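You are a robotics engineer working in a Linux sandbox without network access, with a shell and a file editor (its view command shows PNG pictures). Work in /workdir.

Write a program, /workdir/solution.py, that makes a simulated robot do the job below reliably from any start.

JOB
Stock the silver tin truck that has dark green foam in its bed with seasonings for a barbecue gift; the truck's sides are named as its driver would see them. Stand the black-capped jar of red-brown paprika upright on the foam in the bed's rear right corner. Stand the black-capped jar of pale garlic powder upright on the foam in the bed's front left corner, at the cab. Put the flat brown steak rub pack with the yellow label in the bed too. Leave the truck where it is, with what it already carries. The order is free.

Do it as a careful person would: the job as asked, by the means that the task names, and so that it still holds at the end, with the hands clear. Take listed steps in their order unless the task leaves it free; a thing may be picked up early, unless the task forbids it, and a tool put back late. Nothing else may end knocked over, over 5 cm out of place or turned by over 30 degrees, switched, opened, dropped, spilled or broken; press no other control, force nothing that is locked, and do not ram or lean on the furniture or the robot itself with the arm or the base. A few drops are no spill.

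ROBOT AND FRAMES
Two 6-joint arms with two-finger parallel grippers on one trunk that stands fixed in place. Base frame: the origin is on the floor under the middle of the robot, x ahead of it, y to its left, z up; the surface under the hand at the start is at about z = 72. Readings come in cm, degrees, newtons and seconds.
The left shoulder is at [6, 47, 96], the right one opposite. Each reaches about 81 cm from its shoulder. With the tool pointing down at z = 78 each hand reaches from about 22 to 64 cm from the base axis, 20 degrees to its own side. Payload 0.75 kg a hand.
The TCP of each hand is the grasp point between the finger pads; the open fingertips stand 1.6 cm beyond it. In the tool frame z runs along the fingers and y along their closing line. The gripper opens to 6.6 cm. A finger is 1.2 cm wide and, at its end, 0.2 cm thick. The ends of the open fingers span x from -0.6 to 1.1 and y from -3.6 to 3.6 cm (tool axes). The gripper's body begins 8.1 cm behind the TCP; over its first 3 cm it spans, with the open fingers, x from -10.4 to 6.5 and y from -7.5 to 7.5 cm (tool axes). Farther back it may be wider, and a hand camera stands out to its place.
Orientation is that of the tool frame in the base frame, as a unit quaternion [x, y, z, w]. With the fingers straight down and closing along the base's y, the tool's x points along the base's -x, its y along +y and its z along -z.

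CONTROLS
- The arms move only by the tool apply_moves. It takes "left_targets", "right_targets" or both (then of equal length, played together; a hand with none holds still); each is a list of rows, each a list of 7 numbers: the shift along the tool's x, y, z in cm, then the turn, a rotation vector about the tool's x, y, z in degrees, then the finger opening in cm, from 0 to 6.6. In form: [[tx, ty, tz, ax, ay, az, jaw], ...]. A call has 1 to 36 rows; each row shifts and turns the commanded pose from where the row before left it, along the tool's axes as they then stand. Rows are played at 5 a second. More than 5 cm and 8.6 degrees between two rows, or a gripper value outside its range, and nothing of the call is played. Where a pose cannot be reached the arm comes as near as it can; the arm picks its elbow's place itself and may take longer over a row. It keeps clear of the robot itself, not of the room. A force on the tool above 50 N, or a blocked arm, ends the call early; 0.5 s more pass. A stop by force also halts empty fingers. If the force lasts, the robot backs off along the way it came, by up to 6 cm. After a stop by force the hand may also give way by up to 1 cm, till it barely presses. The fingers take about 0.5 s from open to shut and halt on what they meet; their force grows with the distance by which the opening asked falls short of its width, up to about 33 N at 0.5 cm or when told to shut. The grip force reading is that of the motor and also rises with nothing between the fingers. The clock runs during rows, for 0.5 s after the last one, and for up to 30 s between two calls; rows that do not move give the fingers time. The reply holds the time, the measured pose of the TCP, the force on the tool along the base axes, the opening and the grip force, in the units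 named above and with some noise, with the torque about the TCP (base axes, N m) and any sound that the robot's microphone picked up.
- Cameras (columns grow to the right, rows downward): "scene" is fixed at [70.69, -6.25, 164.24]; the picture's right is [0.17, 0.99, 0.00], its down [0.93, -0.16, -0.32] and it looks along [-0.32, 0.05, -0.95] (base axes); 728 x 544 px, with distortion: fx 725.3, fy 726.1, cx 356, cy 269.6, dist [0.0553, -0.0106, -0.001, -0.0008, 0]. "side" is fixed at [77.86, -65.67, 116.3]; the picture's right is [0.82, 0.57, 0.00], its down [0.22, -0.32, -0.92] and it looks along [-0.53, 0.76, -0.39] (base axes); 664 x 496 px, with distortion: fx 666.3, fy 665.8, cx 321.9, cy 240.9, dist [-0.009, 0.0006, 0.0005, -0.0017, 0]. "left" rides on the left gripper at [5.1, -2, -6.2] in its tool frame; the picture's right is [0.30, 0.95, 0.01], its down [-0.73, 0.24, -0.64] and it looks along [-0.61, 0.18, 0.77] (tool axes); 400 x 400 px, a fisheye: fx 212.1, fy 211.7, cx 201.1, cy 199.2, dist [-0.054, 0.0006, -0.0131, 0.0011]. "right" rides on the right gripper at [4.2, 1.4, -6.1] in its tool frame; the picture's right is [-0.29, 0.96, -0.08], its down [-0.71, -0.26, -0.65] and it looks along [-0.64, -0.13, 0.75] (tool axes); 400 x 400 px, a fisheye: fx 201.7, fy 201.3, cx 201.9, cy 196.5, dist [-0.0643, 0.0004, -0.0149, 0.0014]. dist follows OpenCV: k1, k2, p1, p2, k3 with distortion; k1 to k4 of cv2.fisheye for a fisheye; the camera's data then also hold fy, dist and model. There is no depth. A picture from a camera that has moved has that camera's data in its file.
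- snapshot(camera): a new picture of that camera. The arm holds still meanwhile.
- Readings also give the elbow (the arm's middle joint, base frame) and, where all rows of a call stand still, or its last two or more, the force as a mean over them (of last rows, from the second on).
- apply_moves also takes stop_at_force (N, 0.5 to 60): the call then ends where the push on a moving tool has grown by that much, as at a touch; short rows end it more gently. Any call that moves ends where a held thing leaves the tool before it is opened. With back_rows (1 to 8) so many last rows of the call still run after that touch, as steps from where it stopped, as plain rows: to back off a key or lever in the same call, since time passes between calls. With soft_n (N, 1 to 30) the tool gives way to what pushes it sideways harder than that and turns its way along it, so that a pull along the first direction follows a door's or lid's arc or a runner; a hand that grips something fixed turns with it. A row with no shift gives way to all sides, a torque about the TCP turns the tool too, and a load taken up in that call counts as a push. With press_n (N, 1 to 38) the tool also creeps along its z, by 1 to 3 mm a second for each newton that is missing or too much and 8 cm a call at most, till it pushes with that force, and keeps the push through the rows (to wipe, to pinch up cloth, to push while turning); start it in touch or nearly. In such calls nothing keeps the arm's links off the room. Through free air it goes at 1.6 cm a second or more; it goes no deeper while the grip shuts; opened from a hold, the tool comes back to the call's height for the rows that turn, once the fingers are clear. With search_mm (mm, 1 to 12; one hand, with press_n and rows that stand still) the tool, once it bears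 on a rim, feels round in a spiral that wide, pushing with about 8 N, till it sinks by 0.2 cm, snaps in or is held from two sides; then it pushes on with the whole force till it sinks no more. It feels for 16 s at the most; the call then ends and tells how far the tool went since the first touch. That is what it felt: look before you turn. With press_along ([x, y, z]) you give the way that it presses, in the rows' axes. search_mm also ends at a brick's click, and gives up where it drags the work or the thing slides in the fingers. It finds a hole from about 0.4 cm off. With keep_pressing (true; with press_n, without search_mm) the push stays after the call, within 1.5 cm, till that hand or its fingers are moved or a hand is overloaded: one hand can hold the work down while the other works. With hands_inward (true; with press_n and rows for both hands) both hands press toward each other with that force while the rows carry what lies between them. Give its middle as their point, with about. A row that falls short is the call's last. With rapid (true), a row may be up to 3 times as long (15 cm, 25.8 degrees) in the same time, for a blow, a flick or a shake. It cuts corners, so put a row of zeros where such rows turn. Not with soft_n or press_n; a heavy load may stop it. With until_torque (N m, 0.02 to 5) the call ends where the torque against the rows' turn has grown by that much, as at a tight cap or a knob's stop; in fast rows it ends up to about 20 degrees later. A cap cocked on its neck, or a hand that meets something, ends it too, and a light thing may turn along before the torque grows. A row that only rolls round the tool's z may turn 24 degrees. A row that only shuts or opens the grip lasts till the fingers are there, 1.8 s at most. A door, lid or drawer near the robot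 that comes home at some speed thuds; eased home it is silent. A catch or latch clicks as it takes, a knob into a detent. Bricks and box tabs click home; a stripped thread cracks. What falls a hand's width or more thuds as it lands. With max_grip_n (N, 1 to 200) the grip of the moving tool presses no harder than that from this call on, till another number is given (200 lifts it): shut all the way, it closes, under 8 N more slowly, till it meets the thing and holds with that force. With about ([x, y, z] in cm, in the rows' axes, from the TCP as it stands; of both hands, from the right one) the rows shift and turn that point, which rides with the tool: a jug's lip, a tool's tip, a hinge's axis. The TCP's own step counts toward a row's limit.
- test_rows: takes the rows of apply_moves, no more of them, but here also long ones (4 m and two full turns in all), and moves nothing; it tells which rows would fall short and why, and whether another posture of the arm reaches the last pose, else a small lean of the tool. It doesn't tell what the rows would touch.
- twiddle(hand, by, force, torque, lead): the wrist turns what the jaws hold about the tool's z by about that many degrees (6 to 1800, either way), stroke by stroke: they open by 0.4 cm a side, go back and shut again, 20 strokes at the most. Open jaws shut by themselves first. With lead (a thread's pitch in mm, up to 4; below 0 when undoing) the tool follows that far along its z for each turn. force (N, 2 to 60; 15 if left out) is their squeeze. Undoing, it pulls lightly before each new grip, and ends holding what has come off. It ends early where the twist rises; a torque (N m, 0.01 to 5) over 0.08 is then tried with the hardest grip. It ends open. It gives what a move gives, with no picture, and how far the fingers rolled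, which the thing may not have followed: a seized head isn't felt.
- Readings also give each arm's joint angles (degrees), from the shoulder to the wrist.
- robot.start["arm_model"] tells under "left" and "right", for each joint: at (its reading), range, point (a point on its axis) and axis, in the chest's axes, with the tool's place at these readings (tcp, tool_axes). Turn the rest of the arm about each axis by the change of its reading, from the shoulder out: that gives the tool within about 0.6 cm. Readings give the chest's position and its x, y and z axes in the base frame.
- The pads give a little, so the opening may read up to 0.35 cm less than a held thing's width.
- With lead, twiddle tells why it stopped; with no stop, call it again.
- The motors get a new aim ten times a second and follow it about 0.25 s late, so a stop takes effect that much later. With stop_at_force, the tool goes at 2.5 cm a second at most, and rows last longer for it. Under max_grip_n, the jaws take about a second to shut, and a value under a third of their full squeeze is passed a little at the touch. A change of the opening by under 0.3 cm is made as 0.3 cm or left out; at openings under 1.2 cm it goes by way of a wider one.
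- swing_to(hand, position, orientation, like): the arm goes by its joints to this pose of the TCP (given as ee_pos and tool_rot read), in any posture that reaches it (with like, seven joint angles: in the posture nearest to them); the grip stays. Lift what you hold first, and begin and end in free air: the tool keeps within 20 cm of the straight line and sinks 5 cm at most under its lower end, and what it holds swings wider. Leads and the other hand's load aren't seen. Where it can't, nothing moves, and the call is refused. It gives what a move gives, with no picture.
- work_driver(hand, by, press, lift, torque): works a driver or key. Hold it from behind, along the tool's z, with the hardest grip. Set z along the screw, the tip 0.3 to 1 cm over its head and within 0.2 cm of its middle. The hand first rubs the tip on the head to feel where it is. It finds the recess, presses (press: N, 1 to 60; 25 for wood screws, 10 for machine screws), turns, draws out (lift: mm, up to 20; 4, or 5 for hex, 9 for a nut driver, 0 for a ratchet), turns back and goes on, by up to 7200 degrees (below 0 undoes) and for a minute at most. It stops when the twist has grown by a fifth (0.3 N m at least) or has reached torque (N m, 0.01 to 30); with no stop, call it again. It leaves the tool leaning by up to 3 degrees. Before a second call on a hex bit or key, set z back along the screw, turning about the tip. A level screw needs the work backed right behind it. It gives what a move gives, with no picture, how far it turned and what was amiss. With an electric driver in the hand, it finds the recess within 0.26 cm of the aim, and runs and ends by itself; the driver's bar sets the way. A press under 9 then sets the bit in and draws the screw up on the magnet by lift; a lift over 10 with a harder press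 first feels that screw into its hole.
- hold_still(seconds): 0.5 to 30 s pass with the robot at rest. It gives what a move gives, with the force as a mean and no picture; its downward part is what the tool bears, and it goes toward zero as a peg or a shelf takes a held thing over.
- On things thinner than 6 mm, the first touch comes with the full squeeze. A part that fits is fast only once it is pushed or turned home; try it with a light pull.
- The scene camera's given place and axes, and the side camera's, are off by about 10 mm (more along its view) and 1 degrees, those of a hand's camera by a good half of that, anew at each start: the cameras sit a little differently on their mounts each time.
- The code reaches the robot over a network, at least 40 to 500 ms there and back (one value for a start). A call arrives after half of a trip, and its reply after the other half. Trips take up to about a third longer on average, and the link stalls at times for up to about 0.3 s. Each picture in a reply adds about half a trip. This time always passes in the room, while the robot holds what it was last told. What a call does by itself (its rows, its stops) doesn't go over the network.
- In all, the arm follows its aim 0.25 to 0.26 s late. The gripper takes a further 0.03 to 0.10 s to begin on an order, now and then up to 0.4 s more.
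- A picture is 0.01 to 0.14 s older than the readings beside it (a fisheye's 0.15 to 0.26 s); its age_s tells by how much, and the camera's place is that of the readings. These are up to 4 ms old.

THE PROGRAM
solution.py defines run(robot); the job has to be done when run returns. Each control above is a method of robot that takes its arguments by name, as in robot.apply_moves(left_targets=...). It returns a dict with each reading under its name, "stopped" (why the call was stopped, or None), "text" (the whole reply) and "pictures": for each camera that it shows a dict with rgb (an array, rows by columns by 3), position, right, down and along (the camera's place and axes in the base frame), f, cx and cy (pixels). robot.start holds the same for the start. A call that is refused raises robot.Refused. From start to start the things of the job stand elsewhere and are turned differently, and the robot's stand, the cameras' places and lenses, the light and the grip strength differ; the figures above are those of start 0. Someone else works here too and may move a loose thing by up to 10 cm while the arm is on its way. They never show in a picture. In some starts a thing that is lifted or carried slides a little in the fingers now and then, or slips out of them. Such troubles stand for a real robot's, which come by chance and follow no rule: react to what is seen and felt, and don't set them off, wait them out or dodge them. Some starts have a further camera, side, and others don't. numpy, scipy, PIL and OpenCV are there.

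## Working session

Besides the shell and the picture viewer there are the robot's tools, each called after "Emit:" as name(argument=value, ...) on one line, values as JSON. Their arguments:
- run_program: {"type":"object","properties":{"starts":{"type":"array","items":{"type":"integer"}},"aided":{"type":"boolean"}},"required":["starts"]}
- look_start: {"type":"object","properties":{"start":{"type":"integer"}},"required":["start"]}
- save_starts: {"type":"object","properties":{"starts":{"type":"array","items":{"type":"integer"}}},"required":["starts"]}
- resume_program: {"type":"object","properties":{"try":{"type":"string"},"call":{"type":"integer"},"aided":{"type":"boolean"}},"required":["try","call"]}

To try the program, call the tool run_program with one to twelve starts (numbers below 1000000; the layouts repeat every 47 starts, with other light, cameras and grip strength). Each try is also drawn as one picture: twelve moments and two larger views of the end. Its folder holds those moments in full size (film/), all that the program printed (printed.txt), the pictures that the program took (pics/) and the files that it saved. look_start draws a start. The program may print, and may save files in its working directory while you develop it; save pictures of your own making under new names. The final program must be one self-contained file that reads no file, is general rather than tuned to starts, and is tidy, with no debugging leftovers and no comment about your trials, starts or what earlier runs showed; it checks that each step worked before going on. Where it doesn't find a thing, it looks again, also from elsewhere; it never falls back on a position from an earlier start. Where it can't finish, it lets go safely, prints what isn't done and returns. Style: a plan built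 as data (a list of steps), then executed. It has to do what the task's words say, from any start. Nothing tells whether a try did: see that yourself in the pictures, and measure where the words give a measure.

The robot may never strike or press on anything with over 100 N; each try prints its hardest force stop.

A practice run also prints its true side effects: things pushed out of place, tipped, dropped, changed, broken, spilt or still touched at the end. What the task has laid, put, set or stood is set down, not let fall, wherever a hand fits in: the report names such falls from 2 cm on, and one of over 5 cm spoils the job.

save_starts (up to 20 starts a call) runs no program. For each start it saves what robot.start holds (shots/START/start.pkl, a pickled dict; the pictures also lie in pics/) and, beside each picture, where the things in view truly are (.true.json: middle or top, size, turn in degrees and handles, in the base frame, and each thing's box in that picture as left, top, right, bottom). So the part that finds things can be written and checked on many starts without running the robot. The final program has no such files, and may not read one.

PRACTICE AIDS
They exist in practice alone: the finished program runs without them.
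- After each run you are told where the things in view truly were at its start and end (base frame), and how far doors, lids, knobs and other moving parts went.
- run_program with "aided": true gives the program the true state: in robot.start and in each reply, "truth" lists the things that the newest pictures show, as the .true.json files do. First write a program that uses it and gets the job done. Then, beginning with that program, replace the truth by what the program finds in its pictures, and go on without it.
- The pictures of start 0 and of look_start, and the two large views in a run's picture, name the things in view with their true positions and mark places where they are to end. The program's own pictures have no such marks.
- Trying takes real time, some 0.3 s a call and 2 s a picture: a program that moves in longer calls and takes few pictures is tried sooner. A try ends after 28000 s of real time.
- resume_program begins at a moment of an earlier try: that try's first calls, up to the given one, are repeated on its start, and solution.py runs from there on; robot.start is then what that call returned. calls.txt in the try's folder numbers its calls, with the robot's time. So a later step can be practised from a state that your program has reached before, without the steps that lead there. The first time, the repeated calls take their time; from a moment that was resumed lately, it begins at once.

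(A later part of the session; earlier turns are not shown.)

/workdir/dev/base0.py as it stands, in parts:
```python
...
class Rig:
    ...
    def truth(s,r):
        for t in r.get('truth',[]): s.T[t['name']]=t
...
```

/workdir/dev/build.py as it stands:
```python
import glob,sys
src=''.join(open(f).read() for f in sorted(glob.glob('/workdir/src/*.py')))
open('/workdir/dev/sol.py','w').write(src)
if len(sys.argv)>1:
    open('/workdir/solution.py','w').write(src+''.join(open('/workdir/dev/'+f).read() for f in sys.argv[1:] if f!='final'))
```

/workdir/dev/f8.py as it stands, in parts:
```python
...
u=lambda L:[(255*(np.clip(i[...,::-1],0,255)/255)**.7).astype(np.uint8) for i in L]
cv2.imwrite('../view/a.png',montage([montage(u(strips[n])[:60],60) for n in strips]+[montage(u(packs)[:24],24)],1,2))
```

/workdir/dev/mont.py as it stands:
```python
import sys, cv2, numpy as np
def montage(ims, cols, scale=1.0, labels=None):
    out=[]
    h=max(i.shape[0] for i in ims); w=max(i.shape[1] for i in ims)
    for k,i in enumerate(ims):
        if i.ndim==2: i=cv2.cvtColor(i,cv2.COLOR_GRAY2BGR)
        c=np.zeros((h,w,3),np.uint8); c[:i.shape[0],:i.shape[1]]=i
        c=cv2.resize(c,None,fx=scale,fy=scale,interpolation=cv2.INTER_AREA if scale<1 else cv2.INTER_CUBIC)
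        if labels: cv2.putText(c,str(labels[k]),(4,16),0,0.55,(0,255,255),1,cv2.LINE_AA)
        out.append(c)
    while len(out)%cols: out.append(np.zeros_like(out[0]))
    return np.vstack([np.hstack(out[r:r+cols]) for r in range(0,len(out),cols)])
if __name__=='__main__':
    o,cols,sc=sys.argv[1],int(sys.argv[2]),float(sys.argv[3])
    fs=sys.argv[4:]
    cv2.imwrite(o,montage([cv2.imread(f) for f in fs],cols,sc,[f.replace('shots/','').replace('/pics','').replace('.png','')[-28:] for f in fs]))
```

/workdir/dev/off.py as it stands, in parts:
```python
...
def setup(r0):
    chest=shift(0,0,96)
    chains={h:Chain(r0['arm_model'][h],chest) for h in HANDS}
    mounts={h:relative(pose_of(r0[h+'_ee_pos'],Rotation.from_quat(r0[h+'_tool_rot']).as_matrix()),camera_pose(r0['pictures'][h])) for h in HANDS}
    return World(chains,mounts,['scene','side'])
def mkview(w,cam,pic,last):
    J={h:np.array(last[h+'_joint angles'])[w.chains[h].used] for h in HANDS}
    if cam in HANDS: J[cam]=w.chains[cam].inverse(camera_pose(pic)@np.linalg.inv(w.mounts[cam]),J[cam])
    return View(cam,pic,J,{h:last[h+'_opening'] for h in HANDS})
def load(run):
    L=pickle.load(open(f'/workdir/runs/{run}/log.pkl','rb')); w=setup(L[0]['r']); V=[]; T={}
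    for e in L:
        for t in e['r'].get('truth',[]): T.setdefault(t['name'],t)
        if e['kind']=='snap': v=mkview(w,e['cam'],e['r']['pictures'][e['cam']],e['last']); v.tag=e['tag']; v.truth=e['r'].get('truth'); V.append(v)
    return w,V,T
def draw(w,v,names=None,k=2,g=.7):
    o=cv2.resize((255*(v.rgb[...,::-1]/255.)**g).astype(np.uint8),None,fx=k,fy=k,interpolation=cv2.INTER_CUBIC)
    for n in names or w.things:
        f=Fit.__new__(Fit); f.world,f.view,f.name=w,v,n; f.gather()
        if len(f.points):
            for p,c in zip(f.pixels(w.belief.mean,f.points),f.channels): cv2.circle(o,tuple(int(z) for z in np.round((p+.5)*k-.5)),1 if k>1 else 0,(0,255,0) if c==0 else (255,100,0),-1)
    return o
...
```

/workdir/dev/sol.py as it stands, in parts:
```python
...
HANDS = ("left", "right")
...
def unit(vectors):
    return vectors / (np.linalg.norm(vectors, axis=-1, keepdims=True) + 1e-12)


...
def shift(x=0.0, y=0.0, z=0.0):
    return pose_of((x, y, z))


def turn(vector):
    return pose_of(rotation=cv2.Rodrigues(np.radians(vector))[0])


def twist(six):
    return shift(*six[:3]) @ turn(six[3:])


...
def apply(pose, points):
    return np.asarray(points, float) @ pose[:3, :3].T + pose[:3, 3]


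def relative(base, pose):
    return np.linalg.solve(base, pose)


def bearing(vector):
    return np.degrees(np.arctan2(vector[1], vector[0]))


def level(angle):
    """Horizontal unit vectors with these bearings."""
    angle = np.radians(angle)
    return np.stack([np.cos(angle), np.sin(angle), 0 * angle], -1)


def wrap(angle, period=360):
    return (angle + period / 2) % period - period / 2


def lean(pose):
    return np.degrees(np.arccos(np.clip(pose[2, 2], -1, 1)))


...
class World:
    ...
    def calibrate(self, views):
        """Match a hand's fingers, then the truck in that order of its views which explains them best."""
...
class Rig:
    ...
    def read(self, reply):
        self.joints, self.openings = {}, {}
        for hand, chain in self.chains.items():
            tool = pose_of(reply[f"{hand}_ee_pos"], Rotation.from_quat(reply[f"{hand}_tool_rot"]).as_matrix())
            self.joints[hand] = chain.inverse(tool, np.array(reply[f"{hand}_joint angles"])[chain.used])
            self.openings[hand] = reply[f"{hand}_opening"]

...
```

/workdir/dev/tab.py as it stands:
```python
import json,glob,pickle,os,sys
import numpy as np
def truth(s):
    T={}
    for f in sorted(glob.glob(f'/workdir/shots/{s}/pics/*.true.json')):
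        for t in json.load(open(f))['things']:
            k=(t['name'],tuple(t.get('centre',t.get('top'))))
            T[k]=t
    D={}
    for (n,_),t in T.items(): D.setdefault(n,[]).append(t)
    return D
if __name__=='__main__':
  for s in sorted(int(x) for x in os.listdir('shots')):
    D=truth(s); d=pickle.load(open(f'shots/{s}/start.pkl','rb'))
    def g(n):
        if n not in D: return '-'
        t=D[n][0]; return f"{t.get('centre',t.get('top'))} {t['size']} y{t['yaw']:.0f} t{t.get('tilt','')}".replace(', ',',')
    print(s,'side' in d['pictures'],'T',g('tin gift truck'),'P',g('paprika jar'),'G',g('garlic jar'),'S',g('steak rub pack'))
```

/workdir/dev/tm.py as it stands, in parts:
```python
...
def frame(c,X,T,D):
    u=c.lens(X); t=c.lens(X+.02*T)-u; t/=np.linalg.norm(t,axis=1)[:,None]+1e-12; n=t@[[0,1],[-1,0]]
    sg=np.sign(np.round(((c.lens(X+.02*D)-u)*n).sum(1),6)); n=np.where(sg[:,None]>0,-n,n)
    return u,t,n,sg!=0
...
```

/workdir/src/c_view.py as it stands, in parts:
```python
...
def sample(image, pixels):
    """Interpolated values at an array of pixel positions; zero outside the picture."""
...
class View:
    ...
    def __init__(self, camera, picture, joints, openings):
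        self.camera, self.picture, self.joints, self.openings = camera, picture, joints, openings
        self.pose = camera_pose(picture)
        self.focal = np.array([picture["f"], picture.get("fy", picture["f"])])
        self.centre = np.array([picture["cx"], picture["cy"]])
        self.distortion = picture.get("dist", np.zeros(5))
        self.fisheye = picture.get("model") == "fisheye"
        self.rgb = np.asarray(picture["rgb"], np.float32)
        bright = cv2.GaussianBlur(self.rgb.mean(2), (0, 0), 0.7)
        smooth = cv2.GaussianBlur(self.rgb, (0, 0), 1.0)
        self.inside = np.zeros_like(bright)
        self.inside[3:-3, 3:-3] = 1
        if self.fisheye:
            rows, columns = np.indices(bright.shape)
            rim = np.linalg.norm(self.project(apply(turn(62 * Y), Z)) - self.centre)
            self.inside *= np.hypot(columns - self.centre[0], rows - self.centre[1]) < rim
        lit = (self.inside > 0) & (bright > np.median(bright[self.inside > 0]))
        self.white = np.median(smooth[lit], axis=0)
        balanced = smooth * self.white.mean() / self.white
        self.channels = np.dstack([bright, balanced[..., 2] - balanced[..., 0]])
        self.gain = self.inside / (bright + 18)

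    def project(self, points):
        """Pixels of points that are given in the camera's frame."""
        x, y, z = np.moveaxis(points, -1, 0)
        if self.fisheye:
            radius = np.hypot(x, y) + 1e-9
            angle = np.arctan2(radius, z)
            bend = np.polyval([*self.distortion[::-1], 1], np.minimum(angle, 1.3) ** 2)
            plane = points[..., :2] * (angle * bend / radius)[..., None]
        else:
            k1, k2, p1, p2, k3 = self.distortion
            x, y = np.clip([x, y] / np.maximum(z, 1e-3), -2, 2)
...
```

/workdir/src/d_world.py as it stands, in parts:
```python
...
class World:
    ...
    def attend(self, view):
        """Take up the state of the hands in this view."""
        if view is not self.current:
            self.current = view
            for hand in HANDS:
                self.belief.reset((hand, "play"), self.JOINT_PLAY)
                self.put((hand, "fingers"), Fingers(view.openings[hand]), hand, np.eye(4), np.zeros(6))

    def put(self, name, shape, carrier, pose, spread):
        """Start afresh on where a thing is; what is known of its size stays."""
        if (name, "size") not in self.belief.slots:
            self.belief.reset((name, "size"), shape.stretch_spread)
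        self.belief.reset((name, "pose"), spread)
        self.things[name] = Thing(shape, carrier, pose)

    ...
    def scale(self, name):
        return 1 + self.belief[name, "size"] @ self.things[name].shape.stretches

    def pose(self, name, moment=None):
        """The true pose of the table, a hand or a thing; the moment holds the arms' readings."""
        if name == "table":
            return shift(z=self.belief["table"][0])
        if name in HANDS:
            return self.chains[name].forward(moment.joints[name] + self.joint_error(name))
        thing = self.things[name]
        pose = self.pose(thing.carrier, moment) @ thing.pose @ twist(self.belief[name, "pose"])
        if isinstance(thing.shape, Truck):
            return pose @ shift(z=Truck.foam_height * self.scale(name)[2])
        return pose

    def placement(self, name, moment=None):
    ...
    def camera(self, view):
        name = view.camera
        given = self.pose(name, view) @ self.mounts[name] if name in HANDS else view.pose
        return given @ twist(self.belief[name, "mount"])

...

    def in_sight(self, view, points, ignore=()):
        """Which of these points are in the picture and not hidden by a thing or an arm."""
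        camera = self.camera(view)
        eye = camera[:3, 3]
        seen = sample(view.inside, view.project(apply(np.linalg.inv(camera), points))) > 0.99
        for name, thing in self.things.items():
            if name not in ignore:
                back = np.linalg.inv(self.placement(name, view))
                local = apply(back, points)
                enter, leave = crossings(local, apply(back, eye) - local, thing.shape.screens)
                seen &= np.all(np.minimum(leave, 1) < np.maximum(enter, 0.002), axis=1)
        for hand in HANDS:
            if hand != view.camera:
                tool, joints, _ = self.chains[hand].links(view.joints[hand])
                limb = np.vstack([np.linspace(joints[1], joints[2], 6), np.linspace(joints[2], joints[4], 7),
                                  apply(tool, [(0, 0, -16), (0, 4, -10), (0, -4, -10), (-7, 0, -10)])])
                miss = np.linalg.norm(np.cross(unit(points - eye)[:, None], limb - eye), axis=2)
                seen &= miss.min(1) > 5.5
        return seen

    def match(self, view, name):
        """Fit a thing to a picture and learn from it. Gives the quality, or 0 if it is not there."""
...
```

```bash
cd /workdir && cat > src/b_shapes.py <<'E'


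# ---------------------------------------------------------------- shapes

BRIGHT, COOL = 0, 1     # the picture channels in which edges are sought

# Ranges of log brightness, log red/green and log green/blue, all relative to the table.
COLOURS = {
    "black": [(-4.0, -0.05, -0.05), (-1.15, 0.09, 0.09)],
    "neutral": [(-4.0, -0.06, -0.05), (1.0, 0.05, 0.08)],
    "mustard": [(-1.5, 0.0, 0.2), (0.0, 0.22, 1.5)],
    "brown": [(-1.3, 0.12, 0.08), (-0.3, 0.38, 0.34)],
    "warm": [(-1.4, 0.0, 0.08), (0.1, 0.4, 0.5)],
    "foam": [(-1.6, -0.22, 0.05), (-0.7, -0.1, 0.18)],
    "tin": [(-1.0, -0.06, -0.05), (-0.35, 0.01, 0.04)],
    "bare": [(-0.3, -0.04, -0.04), (1.0, 0.04, 0.04)],
}


@dataclass
class Edge:
    """Points along an edge, their tangents, and the side on which the channel is lower."""
    points: np.ndarray
    tangents: np.ndarray
    low_side: np.ndarray
    channel: int = BRIGHT


def lattice(xs, ys, zs):
    return np.array(list(itertools.product(xs, ys, zs)), float)


def line(start, end, low_side, channel=BRIGHT, spacing=0.35):
    start, span = np.array(start, float), np.subtract(end, start)
    count = max(3, int(np.linalg.norm(span) / spacing))
    points = start + np.outer((np.arange(count) + 0.5) / count, span)
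    return Edge(points, np.tile(unit(span), (count, 1)), np.tile(low_side, (count, 1)), channel)


def arc(centre, radius, first, last, inward=1, upward=0, channel=BRIGHT):
    count = max(3, int(np.radians(last - first) * radius / 0.3))
    angles = first + (last - first) * (np.arange(count) + 0.5) / count
    spokes = level(angles)
    return Edge(centre + radius * spokes, level(angles + 90), upward * Z - inward * spokes, channel)


def box_outline(eye, box, channel=BRIGHT):
    """The edges of a box that stand against the background."""
    box = np.array(box, float)
    facing = np.array([eye < box[0], eye > box[1]])
    edges = []
    for axis, a, b in itertools.product(range(3), (0, 1), (0, 1)):
        i, j = (axis + 1) % 3, (axis + 2) % 3
        if facing[a, i] != facing[b, j]:
            ends, inward = box.copy(), np.zeros(3)
            ends[:, i], ends[:, j] = box[a, i], box[b, j]
            inward[[i, j]] = 1 - 2 * a, 1 - 2 * b
            edges.append(line(*ends, inward, channel))
    return edges


def crossings(origins, directions, boxes):
    """How far along each ray it enters and leaves each box."""
    reach = (boxes - origins[:, None, None]) / (directions[:, None, None] + 1e-9)
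    return reach.min(2).max(2), reach.max(2).min(2)


def beside(edges, eye, box):
    """Those parts of the edges that the eye sees neither before nor behind the box."""
    parts = []
    for edge in edges:
        enter, leave = crossings(edge.points, eye - edge.points, box[None])
        keep = enter[:, 0] > leave[:, 0]
        parts.append(Edge(edge.points[keep], edge.tangents[keep], edge.low_side[keep], edge.channel))
    return parts


class Shape:
    """A model with edges(eye) and, if it is searched for, coloured patches(eyes)."""
    stretches = np.zeros((0, 3))    # the ways in which its size varies
    stretch_spread = []
    least_match = 0.45              # the share of its edges that a picture has to show
    foot = 0.0                      # the height of its origin over what it stands on
    screens = np.zeros((0, 2, 3))   # boxes that hide what is behind them
    solids = np.zeros((0, 2, 3))    # boxes that the hands keep out of
    is_round = False


class Truck(Shape):
    """Origin in the middle of the foam's top, x towards the cab, y to the driver's left."""
    stretches, stretch_spread = np.ones((1, 3)), [0.025]
    foot = 4.55
    bed = np.array([8.05, 5.25])
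    key_point, key_colour = np.array([0, -1.5, 0]), "foam"
    postures = [np.eye(4)]
    screens = np.array([
        [(8.3, -5.0, -3), (12.4, 5.0, 6.4)], [(12.4, -4.9, -3), (17.7, 4.9, 2.6)],
        [(-7.8, -5.1, -3.5), (8.3, 5.1, -0.3)], [(-7.95, -5.1, -1), (-7.9, 5.1, 1.1)],
        [(-7.8, 5.25, -1), (7.9, 5.3, 1.1)], [(-7.8, -5.3, -1), (7.9, -5.25, 1.1)],
        [(-7.8, -6.2, 1.3), (7.9, -5.8, 1.35)], [(-3.5, 2.1, 0), (0, 5.1, 6.7)],
        [(0, 4.3, 0), (6.2, 6.6, 2.8)], [(-8.2, 3.2, 0), (-3, 5.1, 1.4)]])
    solids = np.array([
        [(8.05, -5.4, -5), (13, 5.4, 6.8)], [(13, -7, -5), (19.5, 7, 3.3)], [(-8.3, -7.5, -5), (13, 7.5, -0.3)],
        [(-8.3, -6.5, -1), (-8.05, 6.5, 1.5)], [(-8.3, -6.5, -1), (8, -5.25, 1.7)],
        [(-8.3, 4.8, -1), (8, 6.5, 2.9)], [(-3.6, 2.0, 0), (0, 5.2, 6.9)]])

    def edges(self, eye):
        slot = np.array([(0.57, -2.12, -0.14), (4.46, -2.12, -0.14), (4.46, -1.28, -0.14), (0.57, -1.28, -0.14)])
        edges = [line(a, b, np.cross(Z, b - a)) for a, b in zip(slot, np.roll(slot, -1, axis=0))]
        edges += [arc((2.23, 2.47, -0.14), 1.17, 0, 360), arc((5.86, 2.69, -0.14), 2.08, 0, 360),
                  line((-8.07, -5.29, 1.29), (-8.07, 5.29, 1.29), X)]
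        for side in (-1, 1):
            inner, outer = np.array([(0, side * 5.29, 1.24), (0, side * 6.49, 1.66)])
            edges += [line(rim - 7.8 * X, rim + 7.8 * X, inner - outer) for rim in (inner, outer)]
            edges.append(line(inner - 8.16 * X, outer - 8.16 * X, X))
        cab = box_outline(eye, [(8.08, -5.36, 2), (12.92, 5.36, 6.75)])
        hood = box_outline(eye, [(13.2, -5.22, 0), (18.35, 5.22, 2.77)])
        roof = [edge for edge in cab if edge.points[0, 2] > 6]
        pillar = [edge for edge in cab if edge.tangents[0, 2] and edge.points[0, 0] < 9 and edge.points[0, 1] > 0]
        return edges + roof + pillar + [edge for edge in hood if edge.points[0, 2] > 2 and edge.points[-1, 0] > 14]

    def patches(self, eyes):
        return [("foam", lattice([-7, -4], [-4, -1, 1.5], [0])), ("foam", lattice([0, 3, 5.5], [-4, 0], [0])),
                ("tin", lattice([9, 12], [-4, 0, 4], [6.7])), ("tin", lattice([15, 17.3], [-4, 0, 4], [2.9]))]


class Jar(Shape):
    """Origin in the middle of the foot. The spice shows between the cap and the label's mustard band."""
    stretches, stretch_spread = np.array([(1, 1, 1), (0, 0, 1)]), [0.05, 0.012]
    is_round = True
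    height = 9.12
    key_point, key_colour = 5.3 * Z, "mustard"
    postures = [np.eye(4), shift(z=2.0) @ turn(90 * X)]
    screens = solids = np.array([[(-1.9, -1.9, 0), (1.9, 1.9, 9.3)]])
    widths = np.array([4.2, 4.2])
    spins = range(0, 360, 10)
    depths = (1.3, 0.8, 0.3)

    def __init__(self, red):
        self.red = red

    def edges(self, eye):
        towards = bearing(eye)
        half = np.degrees(np.arccos(min(1, 2.0 / np.hypot(*eye[:2]))))
        near, far = (towards - half, towards + half), (towards + half, towards + 360 - half)
        edges = [arc(self.height * Z, 2.03, *(far if eye[2] > self.height else near), 1, -1)]
        if half > 30:
            front = towards - 0.7 * half, towards + 0.7 * half
            edges += [arc(0.1 * Z, 1.87, *(far if eye[2] < 0 else near), 1, 1),
                      arc(7.26 * Z, 2.02, *front, 0, 1), arc(4.49 * Z, 1.97, *front, 0, 1, COOL)]
            for out in level(np.array(near)):
                edges += [line(2.02 * out + 7.4 * Z, 2.02 * out + 8.9 * Z, -out),
                          line(1.97 * out + 0.4 * Z, 1.97 * out + 6.1 * Z, -out)]
        return edges

    def front(self, eyes, heights):
        """Points at these heights on the side that faces each eye."""
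        spokes = level(bearing(eyes.T)[:, None] + np.linspace(-50, 50, 5))
        return np.concatenate([1.97 * spokes + height * Z for height in heights], axis=1)

    def patches(self, eyes):
        return [("black", lattice([-0.9, 0.9], [-0.9, 0.9], [8.7])), ("black", self.front(eyes, [8.2])),
                ("mustard", self.front(eyes, [5.3])), ("neutral", self.front(eyes, [1.2, 3.2]))]


class Pack(Shape):
    """Origin in the middle of the foot, x along its width; a thin seam stands on its top."""
    stretches, stretch_spread = np.array([(1, 0, 0), (0, 0, 1)]), [0.035, 0.035]
    least_match = 0.38
    height = 8.5
    key_point, key_colour = 5.5 * Z, "brown"
    postures = [np.eye(4), shift(z=0.6) @ turn(90 * X)]
    screens = solids = np.array([[(-1.85, -0.6, 0), (1.85, 0.6, 8.7)]])
    widths = np.array([3.7, 1.2])
    spins = range(0, 360, 90)
    depths = (1.6, 3.0)

    def edges(self, eye):
        body = np.array([(-1.74, -0.5, 0.03), (1.74, 0.5, 7.73)])
        seam = np.array([(-1.77, -0.16, 7.9), (1.77, 0.16, 8.45)])
        return beside(box_outline(eye, body, COOL), eye, seam) + beside(box_outline(eye, seam, COOL), eye, body)

    def patches(self, eyes):
        return [("brown", lattice([-1.3, 0, 1.3], [0], [4.5, 6, 7.3])), ("warm", lattice([-1.3, 0, 1.3], [0], [0.8, 2.6]))]


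class Fingers(Shape):
    """Both fingers of a hand, in the tool's frame."""
    least_match = 0.55
    middle = 0.35   # where the pads' middle lies along x

    def __init__(self, opening):
        self.half = opening / 2
        slabs = np.array([[(-0.4 - 0.15 * back, self.half - 0.15, 0.8 - back),
                           (1.3 + 0.2 * back, self.half + 0.8 + 0.5 * back, 1.8 - back)] for back in range(10)])
        self.screens = np.vstack([slabs, slabs * (1, -1, 1)])
        corners = np.vstack([lattice([-0.2 - 0.22 * back, 0.9 + 0.22 * back],
                                     [self.half, self.half + 0.2 + 0.38 * back], [1.6 - back])
                             for back in (0, 0.7, 1.5, 2.5, 3.5, 5, 7)])
        self.corners = np.vstack([corners, corners * (1, -1, 1)])

    def edges(self, eye):
        lines = np.array([[(-0.05, -0.03, 1.6), (0.75, -0.03, 1.6), -Z],
                          [(-0.07, -0.03, 1.5), (-1.65, 0.39, -3), (1, 0.2, 0)],
                          [(0.99, -0.02, 1.5), (1.73, 1.4, -2), (-1, -1, 0)]])
        lines[:, :2, 1] += self.half
        return [line(*parts, spacing=0.2) for parts in np.vstack([lines, lines * (1, -1, 1)])]
E
python3 - <<'E'
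s=open('src/c_view.py').read()
s=s.replace('''        self.gain = self.inside / (bright + 18)
''','''        self.gain = self.inside / (bright + 18)
        red, green, blue = np.moveaxis(np.log(smooth / self.white + 0.04), 2, 0)
        self.tints = np.dstack([(red + green + blue) / 3, red - green, green - blue])
        self.colour_maps = {}

    def colour(self, name):
        """How well each pixel fits this colour, from 0 to 1."""
        if name not in self.colour_maps:
            excess = (self.tints - np.clip(self.tints, *COLOURS[name])) / (0.25, 0.04, 0.06)
            self.colour_maps[name] = (self.inside * np.exp(-np.sum(excess ** 2, 2))).astype(np.float32)
        return self.colour_maps[name]
''')
open('src/c_view.py','w').write(s)
s=open('src/d_world.py').read()
s=s.replace('''        pose = self.pose(thing.carrier, moment) @ thing.pose @ twist(self.belief[name, "pose"])
        if isinstance(thing.shape, Truck):
            return pose @ shift(z=Truck.foam_height * self.scale(name)[2])
        return pose
''','''        return (self.pose(thing.carrier, moment) @ thing.pose @ twist(self.belief[name, "pose"])
                @ shift(z=thing.shape.foot * self.scale(name)[2]))
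''')
s=s.replace("hand, np.eye(4), np.zeros(6))","hand, np.eye(4), [0.05] * 3 + [0.3] * 3)")
s=s.replace('''    def in_sight(self''','''    def pixels(self, view, points):
        return view.project(apply(np.linalg.inv(self.camera(view)), points))

    def in_sight(self''')
s=s.replace('''        camera = self.camera(view)
        eye = camera[:3, 3]
        seen = sample(view.inside, view.project(apply(np.linalg.inv(camera), points))) > 0.99
''','''        eye = self.camera(view)[:3, 3]
        seen = sample(view.inside, self.pixels(view, points)) > 0.99
''')
open('src/d_world.py','w').write(s)
E
cat > src/e_finder.py <<'E'


# ---------------------------------------------------------------- finding things

def resting_spread(shape, pose, slide, spin, rise=0.0, tip=0.0):
    """The spread of a pose, along its own axes, for a thing that rests on something level."""
    up = np.abs(pose[2, :3])
    spread = np.r_[slide * (1 - up) + rise * up, tip * (1 - up) + spin * up]
    spread[5] *= not shape.is_round
    return spread


def in_bed(world, points):
    if "truck" not in world.things:
        return np.zeros(np.shape(points)[:-1], bool)
    local = apply(np.linalg.inv(world.placement("truck")), points)
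    return np.all(np.abs(local[..., :2]) < Truck.bed, axis=-1)


def resemblance(world, view, shape, placements):
    """How well the colours in the view agree with the shape in each of these placements."""
    eyes = (np.linalg.inv(placements) @ world.camera(view)[:, 3])[:, :3]
    scores = 1.0
    for colour, points in shape.patches(eyes):
        placed = points @ placements[:, :3, :3].transpose(0, 2, 1) + placements[:, None, :3, 3]
        scores = scores * sample(view.colour(colour), world.pixels(view, placed)).mean(1)
    return np.sqrt(scores)


def likely_poses(world, views, shape, posture):
    """A few poses, on the table or on the foam, at which the views show the shape's colours."""
    xs, ys = np.arange(14, 80, 0.5), np.arange(-65, 65, 0.5)
    floor = lattice(xs, ys, world.belief["table"])
    floor[:, 2] += Truck.foot * in_bed(world, floor)
    raised = shift(z=shape.foot)
    key = apply(posture @ raised, shape.key_point)
    evidence = 0
    for view in views:
        seen = sample(view.colour(shape.key_colour), world.pixels(view, floor + key * Z)).reshape(len(xs), -1)
        evidence += cv2.morphologyEx(cv2.GaussianBlur(seen, (0, 0), 1.5), cv2.MORPH_TOPHAT, np.ones((25, 25)))
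    spots = floor[np.argsort(-evidence.ravel())[:1500]]
    yaws = [0] if shape.is_round and lean(posture) < 1 else range(0, 360, 15)
    poses = np.tile([turn(yaw * Z) @ shift(*-key[:2]) @ posture for yaw in yaws], (len(spots), 1, 1))
    spots = np.repeat(spots, len(yaws), axis=0)
    poses[:, :3, 3] += spots
    scores = sum(resemblance(world, view, shape, poses @ raised) for view in views)
    for _ in range(4):
        best = np.argmax(scores)
        if scores[best] > 0.25:
            yield poses[best]
        scores[np.linalg.norm(spots - spots[best], axis=1) < 3] = 0


def holds_right_spice(world, views, name):
    """Whether the strip under a jar's cap is red for paprika and pale for garlic."""
    jar, rednesses, weights = world.things[name].shape, [], []
    for view in views:
        placement = world.placement(name, view)
        eye = relative(placement, world.camera(view))[:3, 3]
        pixels = world.pixels(view, apply(placement, jar.front(eye[None], np.linspace(6.0, 6.8, 5))[0]))
        rednesses.append((sample(view.tints, pixels) @ (0, 1, -0.3)).reshape(5, -1).mean(1).max())
        weights.append(np.sum((pixels[2] - pixels[-3]) ** 2))
    world.red = np.average(rednesses, weights=weights)
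    return (np.average(rednesses, weights=weights) > 0.08) == jar.red


def confirm(world, views, name):
    """Match a thing in the views. Gives how strongly they bear it out; 0 leaves the belief as it was."""
    shape, before = world.things[name].shape, copy.deepcopy(world.belief)
    support, witnesses = 0.0, []
    for view in views:
        world.attend(view)
        kept = copy.deepcopy(world.belief)
        quality = world.match(view, name)
        likeness = resemblance(world, view, shape, world.placement(name, view)[None])[0]
        world.note = (quality, likeness)
        if quality and likeness > 0.25:
            support += quality * likeness
            witnesses.append(view)
        else:
            world.belief = kept
    if witnesses and isinstance(shape, Jar) and not holds_right_spice(world, witnesses, name):
        world.belief, support = before, 0.0
    return support


def find(world, views, name, shape, least_support):
    """Search the views for a thing and enter it in the world. Tells whether it was found."""
    world.things.pop(name, None)
    before = world.belief
    guesses = [pose for posture in shape.postures for pose in likely_poses(world, views, shape, posture)]
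    best_support, best_belief, best_thing = least_support, before, None
    world.sup = []
    for pose in guesses:
        world.belief = copy.deepcopy(before)
        on_foam = float(in_bed(world, pose[:3, 3]))
        spread = resting_spread(shape, pose, 0.7, 8, 0.03 + 0.4 * on_foam, 6 * on_foam)
        world.put(name, shape, "table", relative(world.pose("table"), pose), spread)
        placement = world.placement(name)[None]
        likeness = [resemblance(world, view, shape, placement)[0] for view in views]
        support = confirm(world, [views[i] for i in np.argsort(likeness)[::-1] if likeness[i] > 0.1], name)
        world.sup.append(support)
        thing = world.things.pop(name)
        if support > best_support:
            best_support, best_belief, best_thing = support, world.belief, thing
    world.belief = best_belief
    if best_thing:
        world.things[name] = best_thing
    return best_thing is not None
E
cd dev && python3 build.py && cat > g1.py <<'E'
from off import *
for s in range(int(sys.argv[1]),34,2):
    r0=pickle.load(open(f'../shots/{s}/start.pkl','rb')); w=setup(r0); v=mkview(w,'scene',r0['pictures']['scene'],r0); w.attend(v); t=time.time()
    ok=find(w,[v],'truck',Truck(),.15); b=truth(s)['gift truck bed'][0]
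    print(s,ok,np.array(w.sup),(w.pose('truck')[:3,3]-b['top'],round(wrap(bearing(w.pose('truck')[:,0])-b['yaw']),1)) if ok else '',round(time.time()-t,1))
E
export OMP_NUM_THREADS=1; python3 g1.py 0 > o0 & python3 g1.py 1 > o1; wait; cat o0 o1 | sed 's/array//;s/np.float64//'
```

```text
0 True [0.67 0.7  0.71 0.68] (([-1.64, -1.72, -0.76]), (-1.3)) 1.3
2 True [0.73 0.72 0.73 0.74] (([-0.62, -3.38,  0.41]), (0.1)) 0.9
4 True [0.66 0.66 0.67 0.  ] (([2.52, 0.34, 0.65]), (-0.3)) 1.2
6 True [0.7  0.69 0.7  0.63] (([ 1.15, -1.22, -1.18]), (-0.9)) 0.9
8 True [0.33 0.32 0.32 0.32] (([ 1.22, -0.32, -0.71]), (-0.7)) 0.9
10 True [0.7  0.67 0.62 0.63] (([ 2.35, -0.61, -1.26]), (-0.3)) 0.9
12 True [0.3  0.27 0.32 0.  ] (([ 1.92, -1.67,  0.69]), (-0.3)) 1.2
14 True [0.79 0.79 0.79 0.8 ] (([-0.4 ,  3.99,  0.61]), (-0.7)) 1.1
16 True [0.81 0.81 0.82 0.74] (([0.01, 3.46, 0.87]), (-0.6)) 1.0
18 True [0.63 0.6  0.65 0.63] (([-0.01,  2.12,  0.17]), (-2.0)) 1.0
20 True [0.62 0.6  0.61 0.59] (([-1.05,  1.09,  0.87]), (-0.2)) 0.9
22 True [0.62 0.63 0.62 0.61] (([0.16, 3.03, 0.38]), (0.9)) 1.1
24 True [0.67 0.68 0.69 0.69] (([ 4.43, -0.94, -0.11]), (-0.5)) 1.1
26 True [0.79 0.79 0.79 0.79] (([ 0.18, -0.5 , -0.68]), (-0.5)) 1.1
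28 True [0.75 0.75 0.74 0.74] (([-0.78, -3.43, -2.35]), (-0.2)) 1.1
30 True [0.65 0.   0.65 0.68] (([ 0.37, -2.82, -0.22]), (0.1)) 0.9
32 False [0. 0. 0. 0.]  0.8
1 True [0.53 0.57 0.58 0.53] (([1.58, 3.57, 0.7 ]), (-0.2)) 1.2
3 True [0.71 0.69 0.7  0.71] (([1.28, 0.78, 0.18]), (0.5)) 1.0
5 True [0.67 0.66 0.64 0.66] (([-0.97, -2.26, -0.18]), (-0.9)) 1.2
7 True [0.33 0.32 0.34 0.  ] (([ 2.78, -0.5 ,  0.33]), (-0.3)) 1.1
9 False [0. 0. 0. 0.]  1.2
11 True [0.63 0.62 0.   0.61] (([-0.72, -1.04, -1.01]), (0.3)) 1.0
13 True [0.58 0.53 0.58 0.  ] (([-1.75, -0.49,  0.62]), (-0.3)) 0.9
15 True [0.63 0.64 0.63 0.64] (([ 2.38, -1.25,  0.07]), (-1.3)) 1.1
17 True [0.56 0.58 0.59 0.57] (([ 2.53,  0.66, -0.58]), (0.7)) 1.2
19 True [0.   0.   0.63 0.  ] (([ 1.03, -1.71, -1.13]), (0.0)) 0.9
21 True [0.62 0.64 0.61 0.63] (([ 1.15, -1.96, -0.33]), (0.7)) 1.1
23 True [0.74 0.78 0.76 0.77] (([-0.81, -3.39,  0.37]), (-1.0)) 0.9
25 True [0.63 0.68 0.66 0.66] (([-0.68, -1.41, -0.5 ]), (-0.4)) 1.2
27 True [0.45 0.45 0.46 0.46] (([ 2.26,  0.74, -1.76]), (-0.5)) 1.0
29 True [0.5  0.51 0.51 0.53] (([ 4.84, -0.9 , -0.62]), (0.8)) 1.1
31 True [0.75 0.73 0.79 0.71] (([-0.11, -4.55, -0.09]), (-1.9)) 1.1
33 True [0.63 0.65 0.54 0.61] (([-0.41, -3.6 , -1.06]), (1.4)) 1.1
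```

```bash
cd /workdir/dev && cat > g2.py <<'E'
from off import *
for s in (0,49,6,56,12,16,32)[int(sys.argv[1])::2]:
    w,V,T=load('007_start%d'%s); t=time.time(); sc=V[0]; w.attend(sc); b=T['gift truck bed']
    ok=find(w,[sc],'truck',Truck(),.15); print(s,ok,np.array(w.sup),w.pose('truck')[:3,3]-b['top'] if ok else '')
    if not ok: continue
    for h in HANDS: w.calibrate([v for v in V if v.camera==h and v.tag=='truck']); print('  ',h,round(w.fq,2),np.array(w.oq),w.pose('truck')[:3,3]-b['top'])
    vs=[v for v in V if v.tag in('clear','truck') and v.camera!='side']
    for n,S in(('garlic jar',Jar(False)),('paprika jar',Jar(True)),('steak rub pack',Pack())):
        ok=find(w,vs,n,S,.5); print('  ',n[:3],ok,np.array(w.sup),(w.pose(n)[:2,3]-T[n]['centre'][:2],round(wrap(bearing(w.pose(n)[:,0])-T[n]['yaw'],180)),round(lean(w.pose(n))),w.scale(n)) if ok else '')
    print('   t',round(time.time()-t))
E
export OMP_NUM_THREADS=1; python3 g2.py 0 > o0 & python3 g2.py 1 > o1; wait; cat o0 o1 | sed 's/array//g;s/np.float64//'
```

```text
0 True [0.66 0.71 0.69 0.66] [-1.65 -1.71 -0.74]
   left 0.96 [0.84 0.84 0.83 0.83 0.83] [-0.66 -1.72  0.18]
   right 0.98 [0.79 0.76 0.8  0.8  0.8 ] [ 0.45 -0.63 -0.02]
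   gar True [1.46 0.   0.   0.   0.   0.   0.   0.  ] (([ 0.73, -0.59]), 44, 0, ([1., 1., 1.]))
   pap True [0.   2.94 0.   0.   0.   0.   0.   0.  ] (([ 0.17, -0.64]), -77, 0, ([0.89, 0.89, 0.92]))
   ste True [0.   0.   0.   0.   0.28 0.68 0.64 0.  ] (([-10.07, -11.49]), 14, 90, ([1.01, 1.  , 1.  ]))
   t 17
6 True [0.68 0.68 0.68 0.69] [ 0.38  1.02 -0.65]
   left 0.99 [0.84 0.83 0.84 0.84 0.85] [ 1.09 -0.2   0.01]
   right 0.99 [0.79 0.76 0.63 0.77 0.8 ] [ 0.45 -0.92  0.03]
   gar True [1.91 2.32 0.   0.   0.13 0.   0.   0.  ] (([  8.51, -49.56]), 83, 0, ([0.93, 0.93, 0.94]))
   pap False [0. 0. 0. 0. 0. 0. 0. 0.] 
   ste True [0.   0.15 0.   0.74 0.51 0.32 0.31 0.  ] (([-14.65,  11.05]), -51, 0, ([1., 1., 1.]))
   t 16
12 True [0.36 0.33 0.38 0.  ] [ 2.77 -1.26  0.7 ]
   left 0.96 [0.9  0.9  0.9  0.91 0.9 ] [-0.27 -0.02  0.04]
   right 1.0 [0.82 0.84 0.81 0.81 0.82] [-0.02  0.43  0.03]
   gar True [0.   2.36 0.   0.   0.   0.   0.26 0.25] (([-0.33,  0.09]), 38, 0, ([1.01, 1.01, 1.  ]))
   pap True [4.37 0.   0.   0.   0.   0.   0.   0.  ] (([0.27, 0.2 ]), 2, 0, ([1.03, 1.03, 1.04]))
   ste True [0.   0.3  0.   0.17 0.43 0.57 0.   0.27] (([41.98, 63.98]), 76, 90, ([0.97, 1.  , 1.09]))
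   t 14
32 True [0.72 0.69 0.71 0.72] [ 1.39 -1.45 -0.99]
   left 0.98 [0.84 0.84 0.84 0.84 0.85] [ 0.34 -0.46 -0.21]
   right 1.0 [0.8  0.78 0.79 0.8  0.8 ] [ 0.37 -0.45 -0.07]
   gar True [1.82 0.   0.19 0.19 0.   0.   0.   0.  ] (([ 0.54, -0.48]), 63, 0, ([0.99, 0.99, 0.99]))
   pap False [0. 0. 0. 0. 0. 0. 0. 0.] 
   ste True [0.   1.8  0.   0.   0.15 0.33 0.   0.38] (([ 0.3 , -0.67]), -12, 0, ([0.91, 1.  , 0.94]))
   t 13
49 True [0.78 0.72 0.   0.72] [1.4  0.18 1.08]
   left 0.98 [0.83 0.8  0.81 0.83 0.83] [0.59 0.15 0.1 ]
   right 1.0 [0.74 0.73 0.73 0.74 0.73] [ 0.22 -0.14  0.05]
   gar True [4.32 0.73 0.   0.   0.   0.   0.   0.  ] (([ 0.27, -0.28]), 12, 0, ([0.96, 0.96, 0.96]))
   pap False [0. 0. 0. 0. 0. 0. 0. 0.] 
   ste True [4.94 0.   0.   0.   0.   0.   0.2  0.  ] (([ 0.19, -0.18]), 0, 0, ([1.  , 1.  , 0.96]))
   t 16
56 True [0.63 0.7  0.67 0.67] [-0.45 -1.29 -0.05]
   left 1.0 [0.84 0.84 0.83 0.84 0.83] [-0.91 -0.28 -0.07]
   right 1.0 [0.78 0.78 0.79 0.78 0.78] [-0.58  0.09 -0.19]
   gar True [0.   1.89 0.   0.56 0.   0.   0.   0.  ] (([-0.4 , -0.06]), -81, 0, ([0.98, 0.98, 0.99]))
   pap True [2.05 0.   0.   0.   0.   0.   0.   0.  ] (([-0.5 ,  0.08]), 64, 0, ([1.01, 1.01, 1.03]))
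   ste True [0.   0.13 0.11 0.   0.19 0.5  0.   0.  ] (([-8.02,  8.31]), -49, 90, ([1.01, 1.  , 1.01]))
   t 16
16 True [0.78 0.78 0.78 0.79] [-2.74  1.55  0.66]
   left 1.0 [0.86 0.87 0.85 0.84 0.84] [-0.94 -0.26  0.05]
   right 1.0 [0.8  0.79 0.8  0.79 0.79] [-0.64  0.08  0.  ]
   gar True [3.16 1.73 2.81 0.   0.   0.   0.   0.  ] (([-0.61, -0.05]), -10, 0, ([0.98, 0.98, 0.99]))
   pap False [0. 0. 0. 0. 0. 0. 0. 0.] 
   ste True [2.54 0.   2.52 0.   0.42 0.   0.56 0.38] (([-0.66,  0.26]), -2, 0, ([0.99, 1.  , 0.99]))
   t 15
```

```bash
cd /workdir/dev && cat > g3.py <<'E'
from off import *
import os
def cal(s):
    w,V,T=load('007_start%d'%s); f=f'cal{s}.pkl'
    if not os.path.exists(f):
        w.attend(V[0]); find(w,[V[0]],'truck',Truck(),.15)
        for h in HANDS: w.calibrate([v for v in V if v.camera==h and v.tag=='truck'])
        pickle.dump((w.belief,w.things),open(f,'wb'))
    w.belief,w.things=pickle.load(open(f,'rb')); return w,[v for v in V if v.camera!='side'],T
ITEMS=(('garlic jar',Jar(False)),('paprika jar',Jar(True)),('steak rub pack',Pack()))
if __name__=='__main__':
  for s in (0,49,6,56,12,16,32)[int(sys.argv[1])::2]:
    w,V,T=cal(s); d=w.pose('truck')[:3,3]-T['gift truck bed']['top']
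    for n,S in ITEMS:
        p=shift(*(T[n]['centre'][:2]+d[:2]))@turn(T[n]['yaw']*Z); w.put(n,S,'table',p,resting_spread(S,p,.3,2,.03)); o=[]
        for v in V:
            w.red=0; confirm(w,[v],n)
            if w.last.shown>.5: o.append(f'{v.camera[0]}{v.tag[0]}{100*w.last.quality:.0f}/{100*w.note[1]:.0f}'+(f'/{100*w.red:.0f}' if w.red else ''))
        print(s,n[:3],*o)
E
export OMP_NUM_THREADS=1; python3 g3.py 0 > o0 & python3 g3.py 1 > o1; wait; cat o0 o1
```

```text
0 gar sc71/84/4 lc79/78/1 lg63/46/3 lg96/99/5 lg84/72/4 rt65/35/2 rp83/64/1 rs77/38/2
0 pap sc79/5 rc95/83/10 lt93/90/11 lt82/51/9 lt88/88/12 lg65/42/12 lg43/59 rp78/77/16 rp77/97/22 rp51/41/16
0 ste sc62/82 rs46/74 rs74/73 rs59/68
6 gar sc81/7 lc77/66/-2 lt76/63/-2 lg75/9 lg81/73/2 lg66/58/2 rt73/73/-2 rt79/76/2 rs81/74/3
6 pap sc78/38/6 rc100/96/8 lt82/46/13 lt92/59/6 lg67/53/10 lg76/58/12 rp90/100/15 rp84/94/15 rp73/80/12 rs97/100/12 rs87/59/15 rs91/73/18
6 ste sc65/100 lt86/90 rp82/100 rs68/99 rs77/97 rs62/89
12 gar sc61/54/1 lc82/54/2 lt64/5 lg66/63/3 lg97/80/4 lg85/62/6 rt63/63/-0 rt81/60/1 rs71/61/4
12 pap sc70/25/4 rc78/26/4 lt96/82/14 lt94/92/12 lg85/86/14 lg86/92/15 rt81/19 rt91/81/16 rp67/1 rp62/84/20 rp50/74/14 rs70/47/18 rs78/76/19 rs78/79/19
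12 ste sc69/66 lt72/85 rp73/100 rs76/98 rs77/99 rs47/93
32 gar sc71/41/-0 lc76/74/-0 lg71/22 lg76/84/3 lg63/65/2 rs75/73/3
32 pap sc56/3 rc79/52/7 lt72/4 lg76/49/13 lg78/63/11 rp69/74/15 rp62/24 rp40/23
32 ste sc50/87 lt43/81 lt86/81 lt69/80 rs77/100 rs41/87 rs24/91
49 gar sc67/60/0 lc85/59/-3 lt85/4 lt98/83/-0 lg88/89/1 lg83/46/2 lg74/39/4 rt99/93/-1 rt98/97/-2 rt86/95/-1 rs99/95/-2 rs91/100/1 rs93/100/1
49 pap sc81/39/4 rc83/46/8 lt82/49/10 lt90/72/11 lg73/47/11 lg74/49/12 rt65/26/7 rp74/81/17 rp51/5 rp44/10 rs68/52/14
49 ste sc58/35 lt72/80 lt93/39 lt73/83 lt68/64 lt60/45 lg97/64 rt55/100 rt58/60 rt76/88 rt62/63 rt47/100 rs57/93 rs92/100 rs81/100
56 gar sc53/52/4 lc91/82/4 lg88/85/4 lg95/99/8 lg84/90/7 rt94/61/-1 rp78/85/4 rs83/73/6
56 pap sc61/0 rc90/93/10 rt84/29/8 rp93/85/20 rp69/96/19 rp63/74/13 rs88/94/16 rs89/97/17 rs87/97/20
56 ste sc56/72 lt94/67 rp78/95 rs87/76 rs88/100 rs82/89
16 gar sc81/4 lc83/46/2 lg82/81/2 lg72/18 lg60/16 rt97/76/2 rp84/99/3 rs85/99/3
16 pap sc90/67/6 rc77/55/9 lg66/57/17 lg70/74/20 rp69/67/15 rp54/0 rp43/22 rs74/56/15 rs48/0 rs50/0
16 ste sc72/84 rc75/98 lt40/21 lg59/61 lg56/87 rp57/93 rp80/100 rp53/93 rs74/100 rs77/100 rs77/99
```

```bash
cd /workdir/dev && cat > g4.py <<'E'
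from g3 import *
ims=[];lab=[];RR=[]
for s in (0,49,6,56,12,16,32):
    w,V,T=cal(s); d=w.pose('truck')[:3,3]-T['gift truck bed']['top']
    for n,S in ITEMS:
        p=shift(*(T[n]['centre'][:2]+d[:2]))@turn(T[n]['yaw']*Z); w.put(n,S,'table',p,resting_spread(S,p,.3,2,.03))
        for v in V: w.match(v,n); v.q=w.last.quality; v.sh=w.last.shown
        for v in V:
            if v.sh<.6: continue
            w.attend(v); M=w.placement(n); eye=relative(M,w.camera(v))[:3,3]
            if S.is_round:
                px=w.pixels(v,apply(M,S.front(eye[None],np.arange(1,9,.2))[0])); RR.append((s,n[0],v.camera[0],np.linalg.norm(px[27*5+2]-px[22*5+2]),sample(v.tints,px).reshape(-1,5,3)))
            if v.q<.56 and v.camera!='scene':
                px=w.pixels(v,apply(M,lattice([-2,2],[-2,2],[0,9]))); c=(px.min(0)+px.max(0))/2; r=np.ptp(px,axis=0).max()/2+4
                ims.append(cv2.resize(cv2.getRectSubPix(draw(w,v,[n],k=3),(int(6*r),int(6*r)),tuple(c*3+1)),(300,300),interpolation=cv2.INTER_AREA)); lab.append(f'{s}{v.camera[0]} {v.q:.2f}')
cv2.imwrite('../view/a.png',montage(ims[:15],5,1,lab)); pickle.dump(RR,open('rr.pkl','wb'))
E
OMP_NUM_THREADS=1 python3 g4.py
```

```text
(no output)
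```

View /workdir/view/a.png

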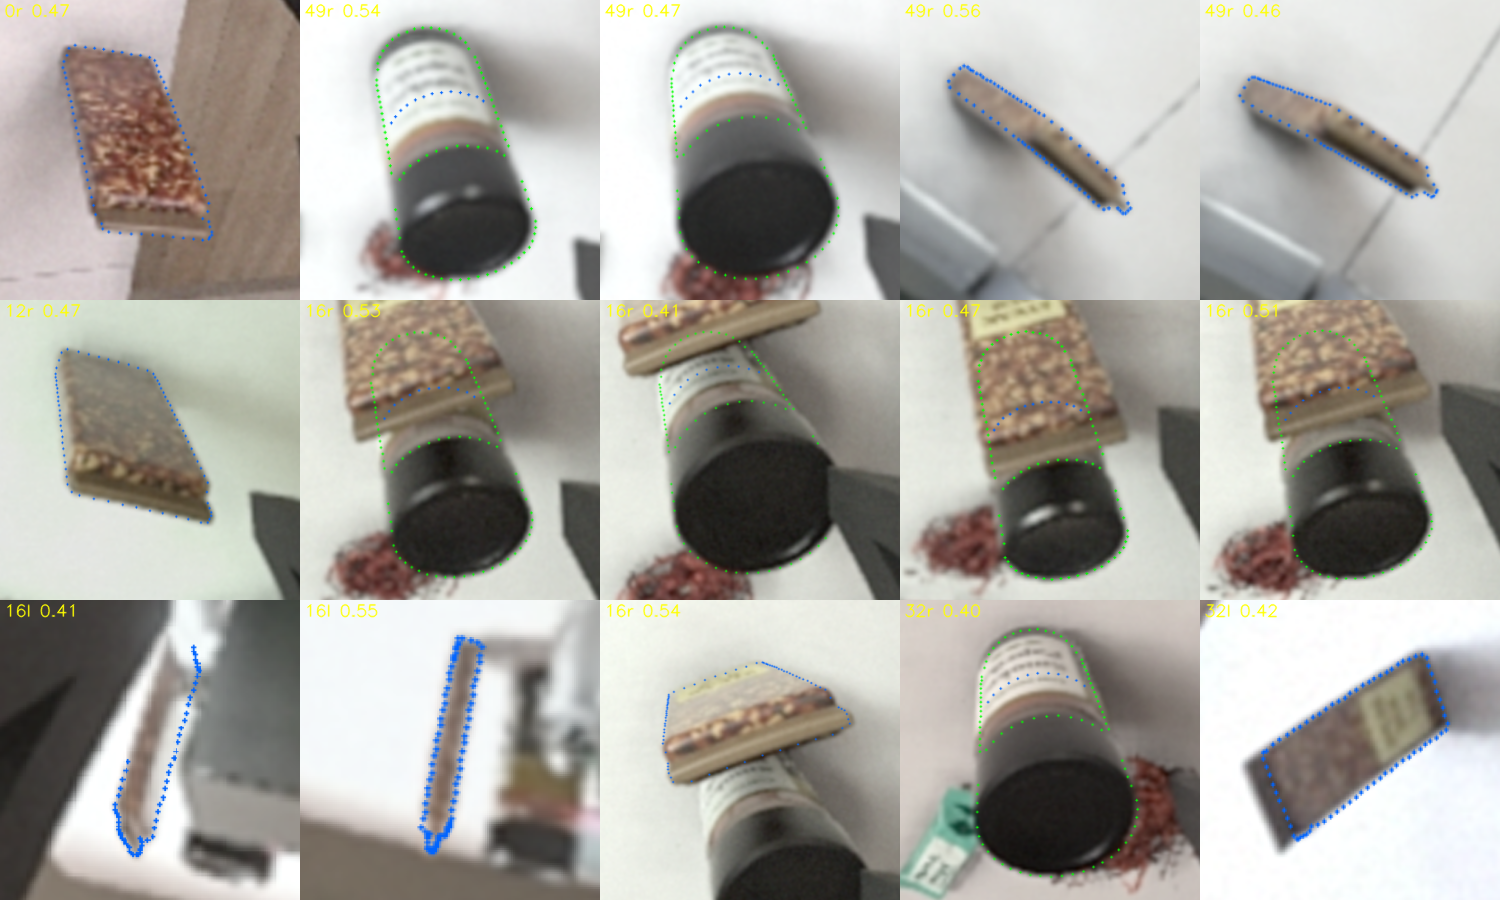

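```bash
cd /workdir/dev && cat > g5.py <<'E'
import pickle,numpy as np
np.set_printoptions(suppress=True,linewidth=200,precision=3)
RR=pickle.load(open('rr.pkl','rb')); z=np.arange(1,9,.2)
def f(t,k,ref):
    t=t.mean(1); base=t[(z>1.1)&(z<3.7)].mean(0)*ref
    return ((t-base)@(0,1,-k))[(z>5.9)&(z<7.1)].max()
for k,ref in((.3,0),(.3,1),(.5,1),(.7,1),(1,1),(.7,0)):
  print(k,ref)
  for lo,hi in((0,2.5),(2.5,4),(4,6),(6,9),(9,99)):
    g=[f(r[4],k,ref) for r in RR if r[1]=='g' and lo<r[3]<hi]; p=[f(r[4],k,ref) for r in RR if r[1]=='p' and lo<r[3]<hi and r[0]!=16]
    print('  ',lo,len(g),len(p),np.percentile(g,[0,50,90,100]),np.percentile(p,[0,10,50,100]))
E
python3 g5.py
```

```text
0.3 0
   0 4 3 [-0.004  0.004  0.033  0.044] [0.02  0.023 0.038 0.046]
   2.5 17 16 [-0.026  0.029  0.042  0.06 ] [0.041 0.047 0.098 0.136]
   4 6 15 [-0.024 -0.006  0.034  0.04 ] [0.042 0.075 0.115 0.162]
   6 28 25 [-0.015  0.026  0.06   0.082] [0.111 0.127 0.166 0.212]Traceback (most recent call last):
  File "/workdir/dev/g5.py", line 11, in <module>
    print('  ',lo,len(g),len(p),np.percentile(g,[0,50,90,100]),np.percentile(p,[0,10,50,100]))
                                ~~~~~~~~~~~~~^^^^^^^^^^^^^^^^^
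    return _quantile_unchecked(
        a, q, axis, out, overwrite_input, method, keepdims, weights)
    return _ureduce(a,
                    func=_quantile_ureduce_func,
    ...<5 lines>...
                    overwrite_input=overwrite_input,
                    method=method)
    r = func(a, **kwargs)
    result = _quantile(arr,
                       quantiles=q,
    ...<2 lines>...
                       out=out,
                       weights=wgt)
    slices_having_nans = np.isnan(arr[-1, ...])
                                  ~~~^^^^^^^^^
IndexError: index -1 is out of bounds for axis 0 with size 0
```

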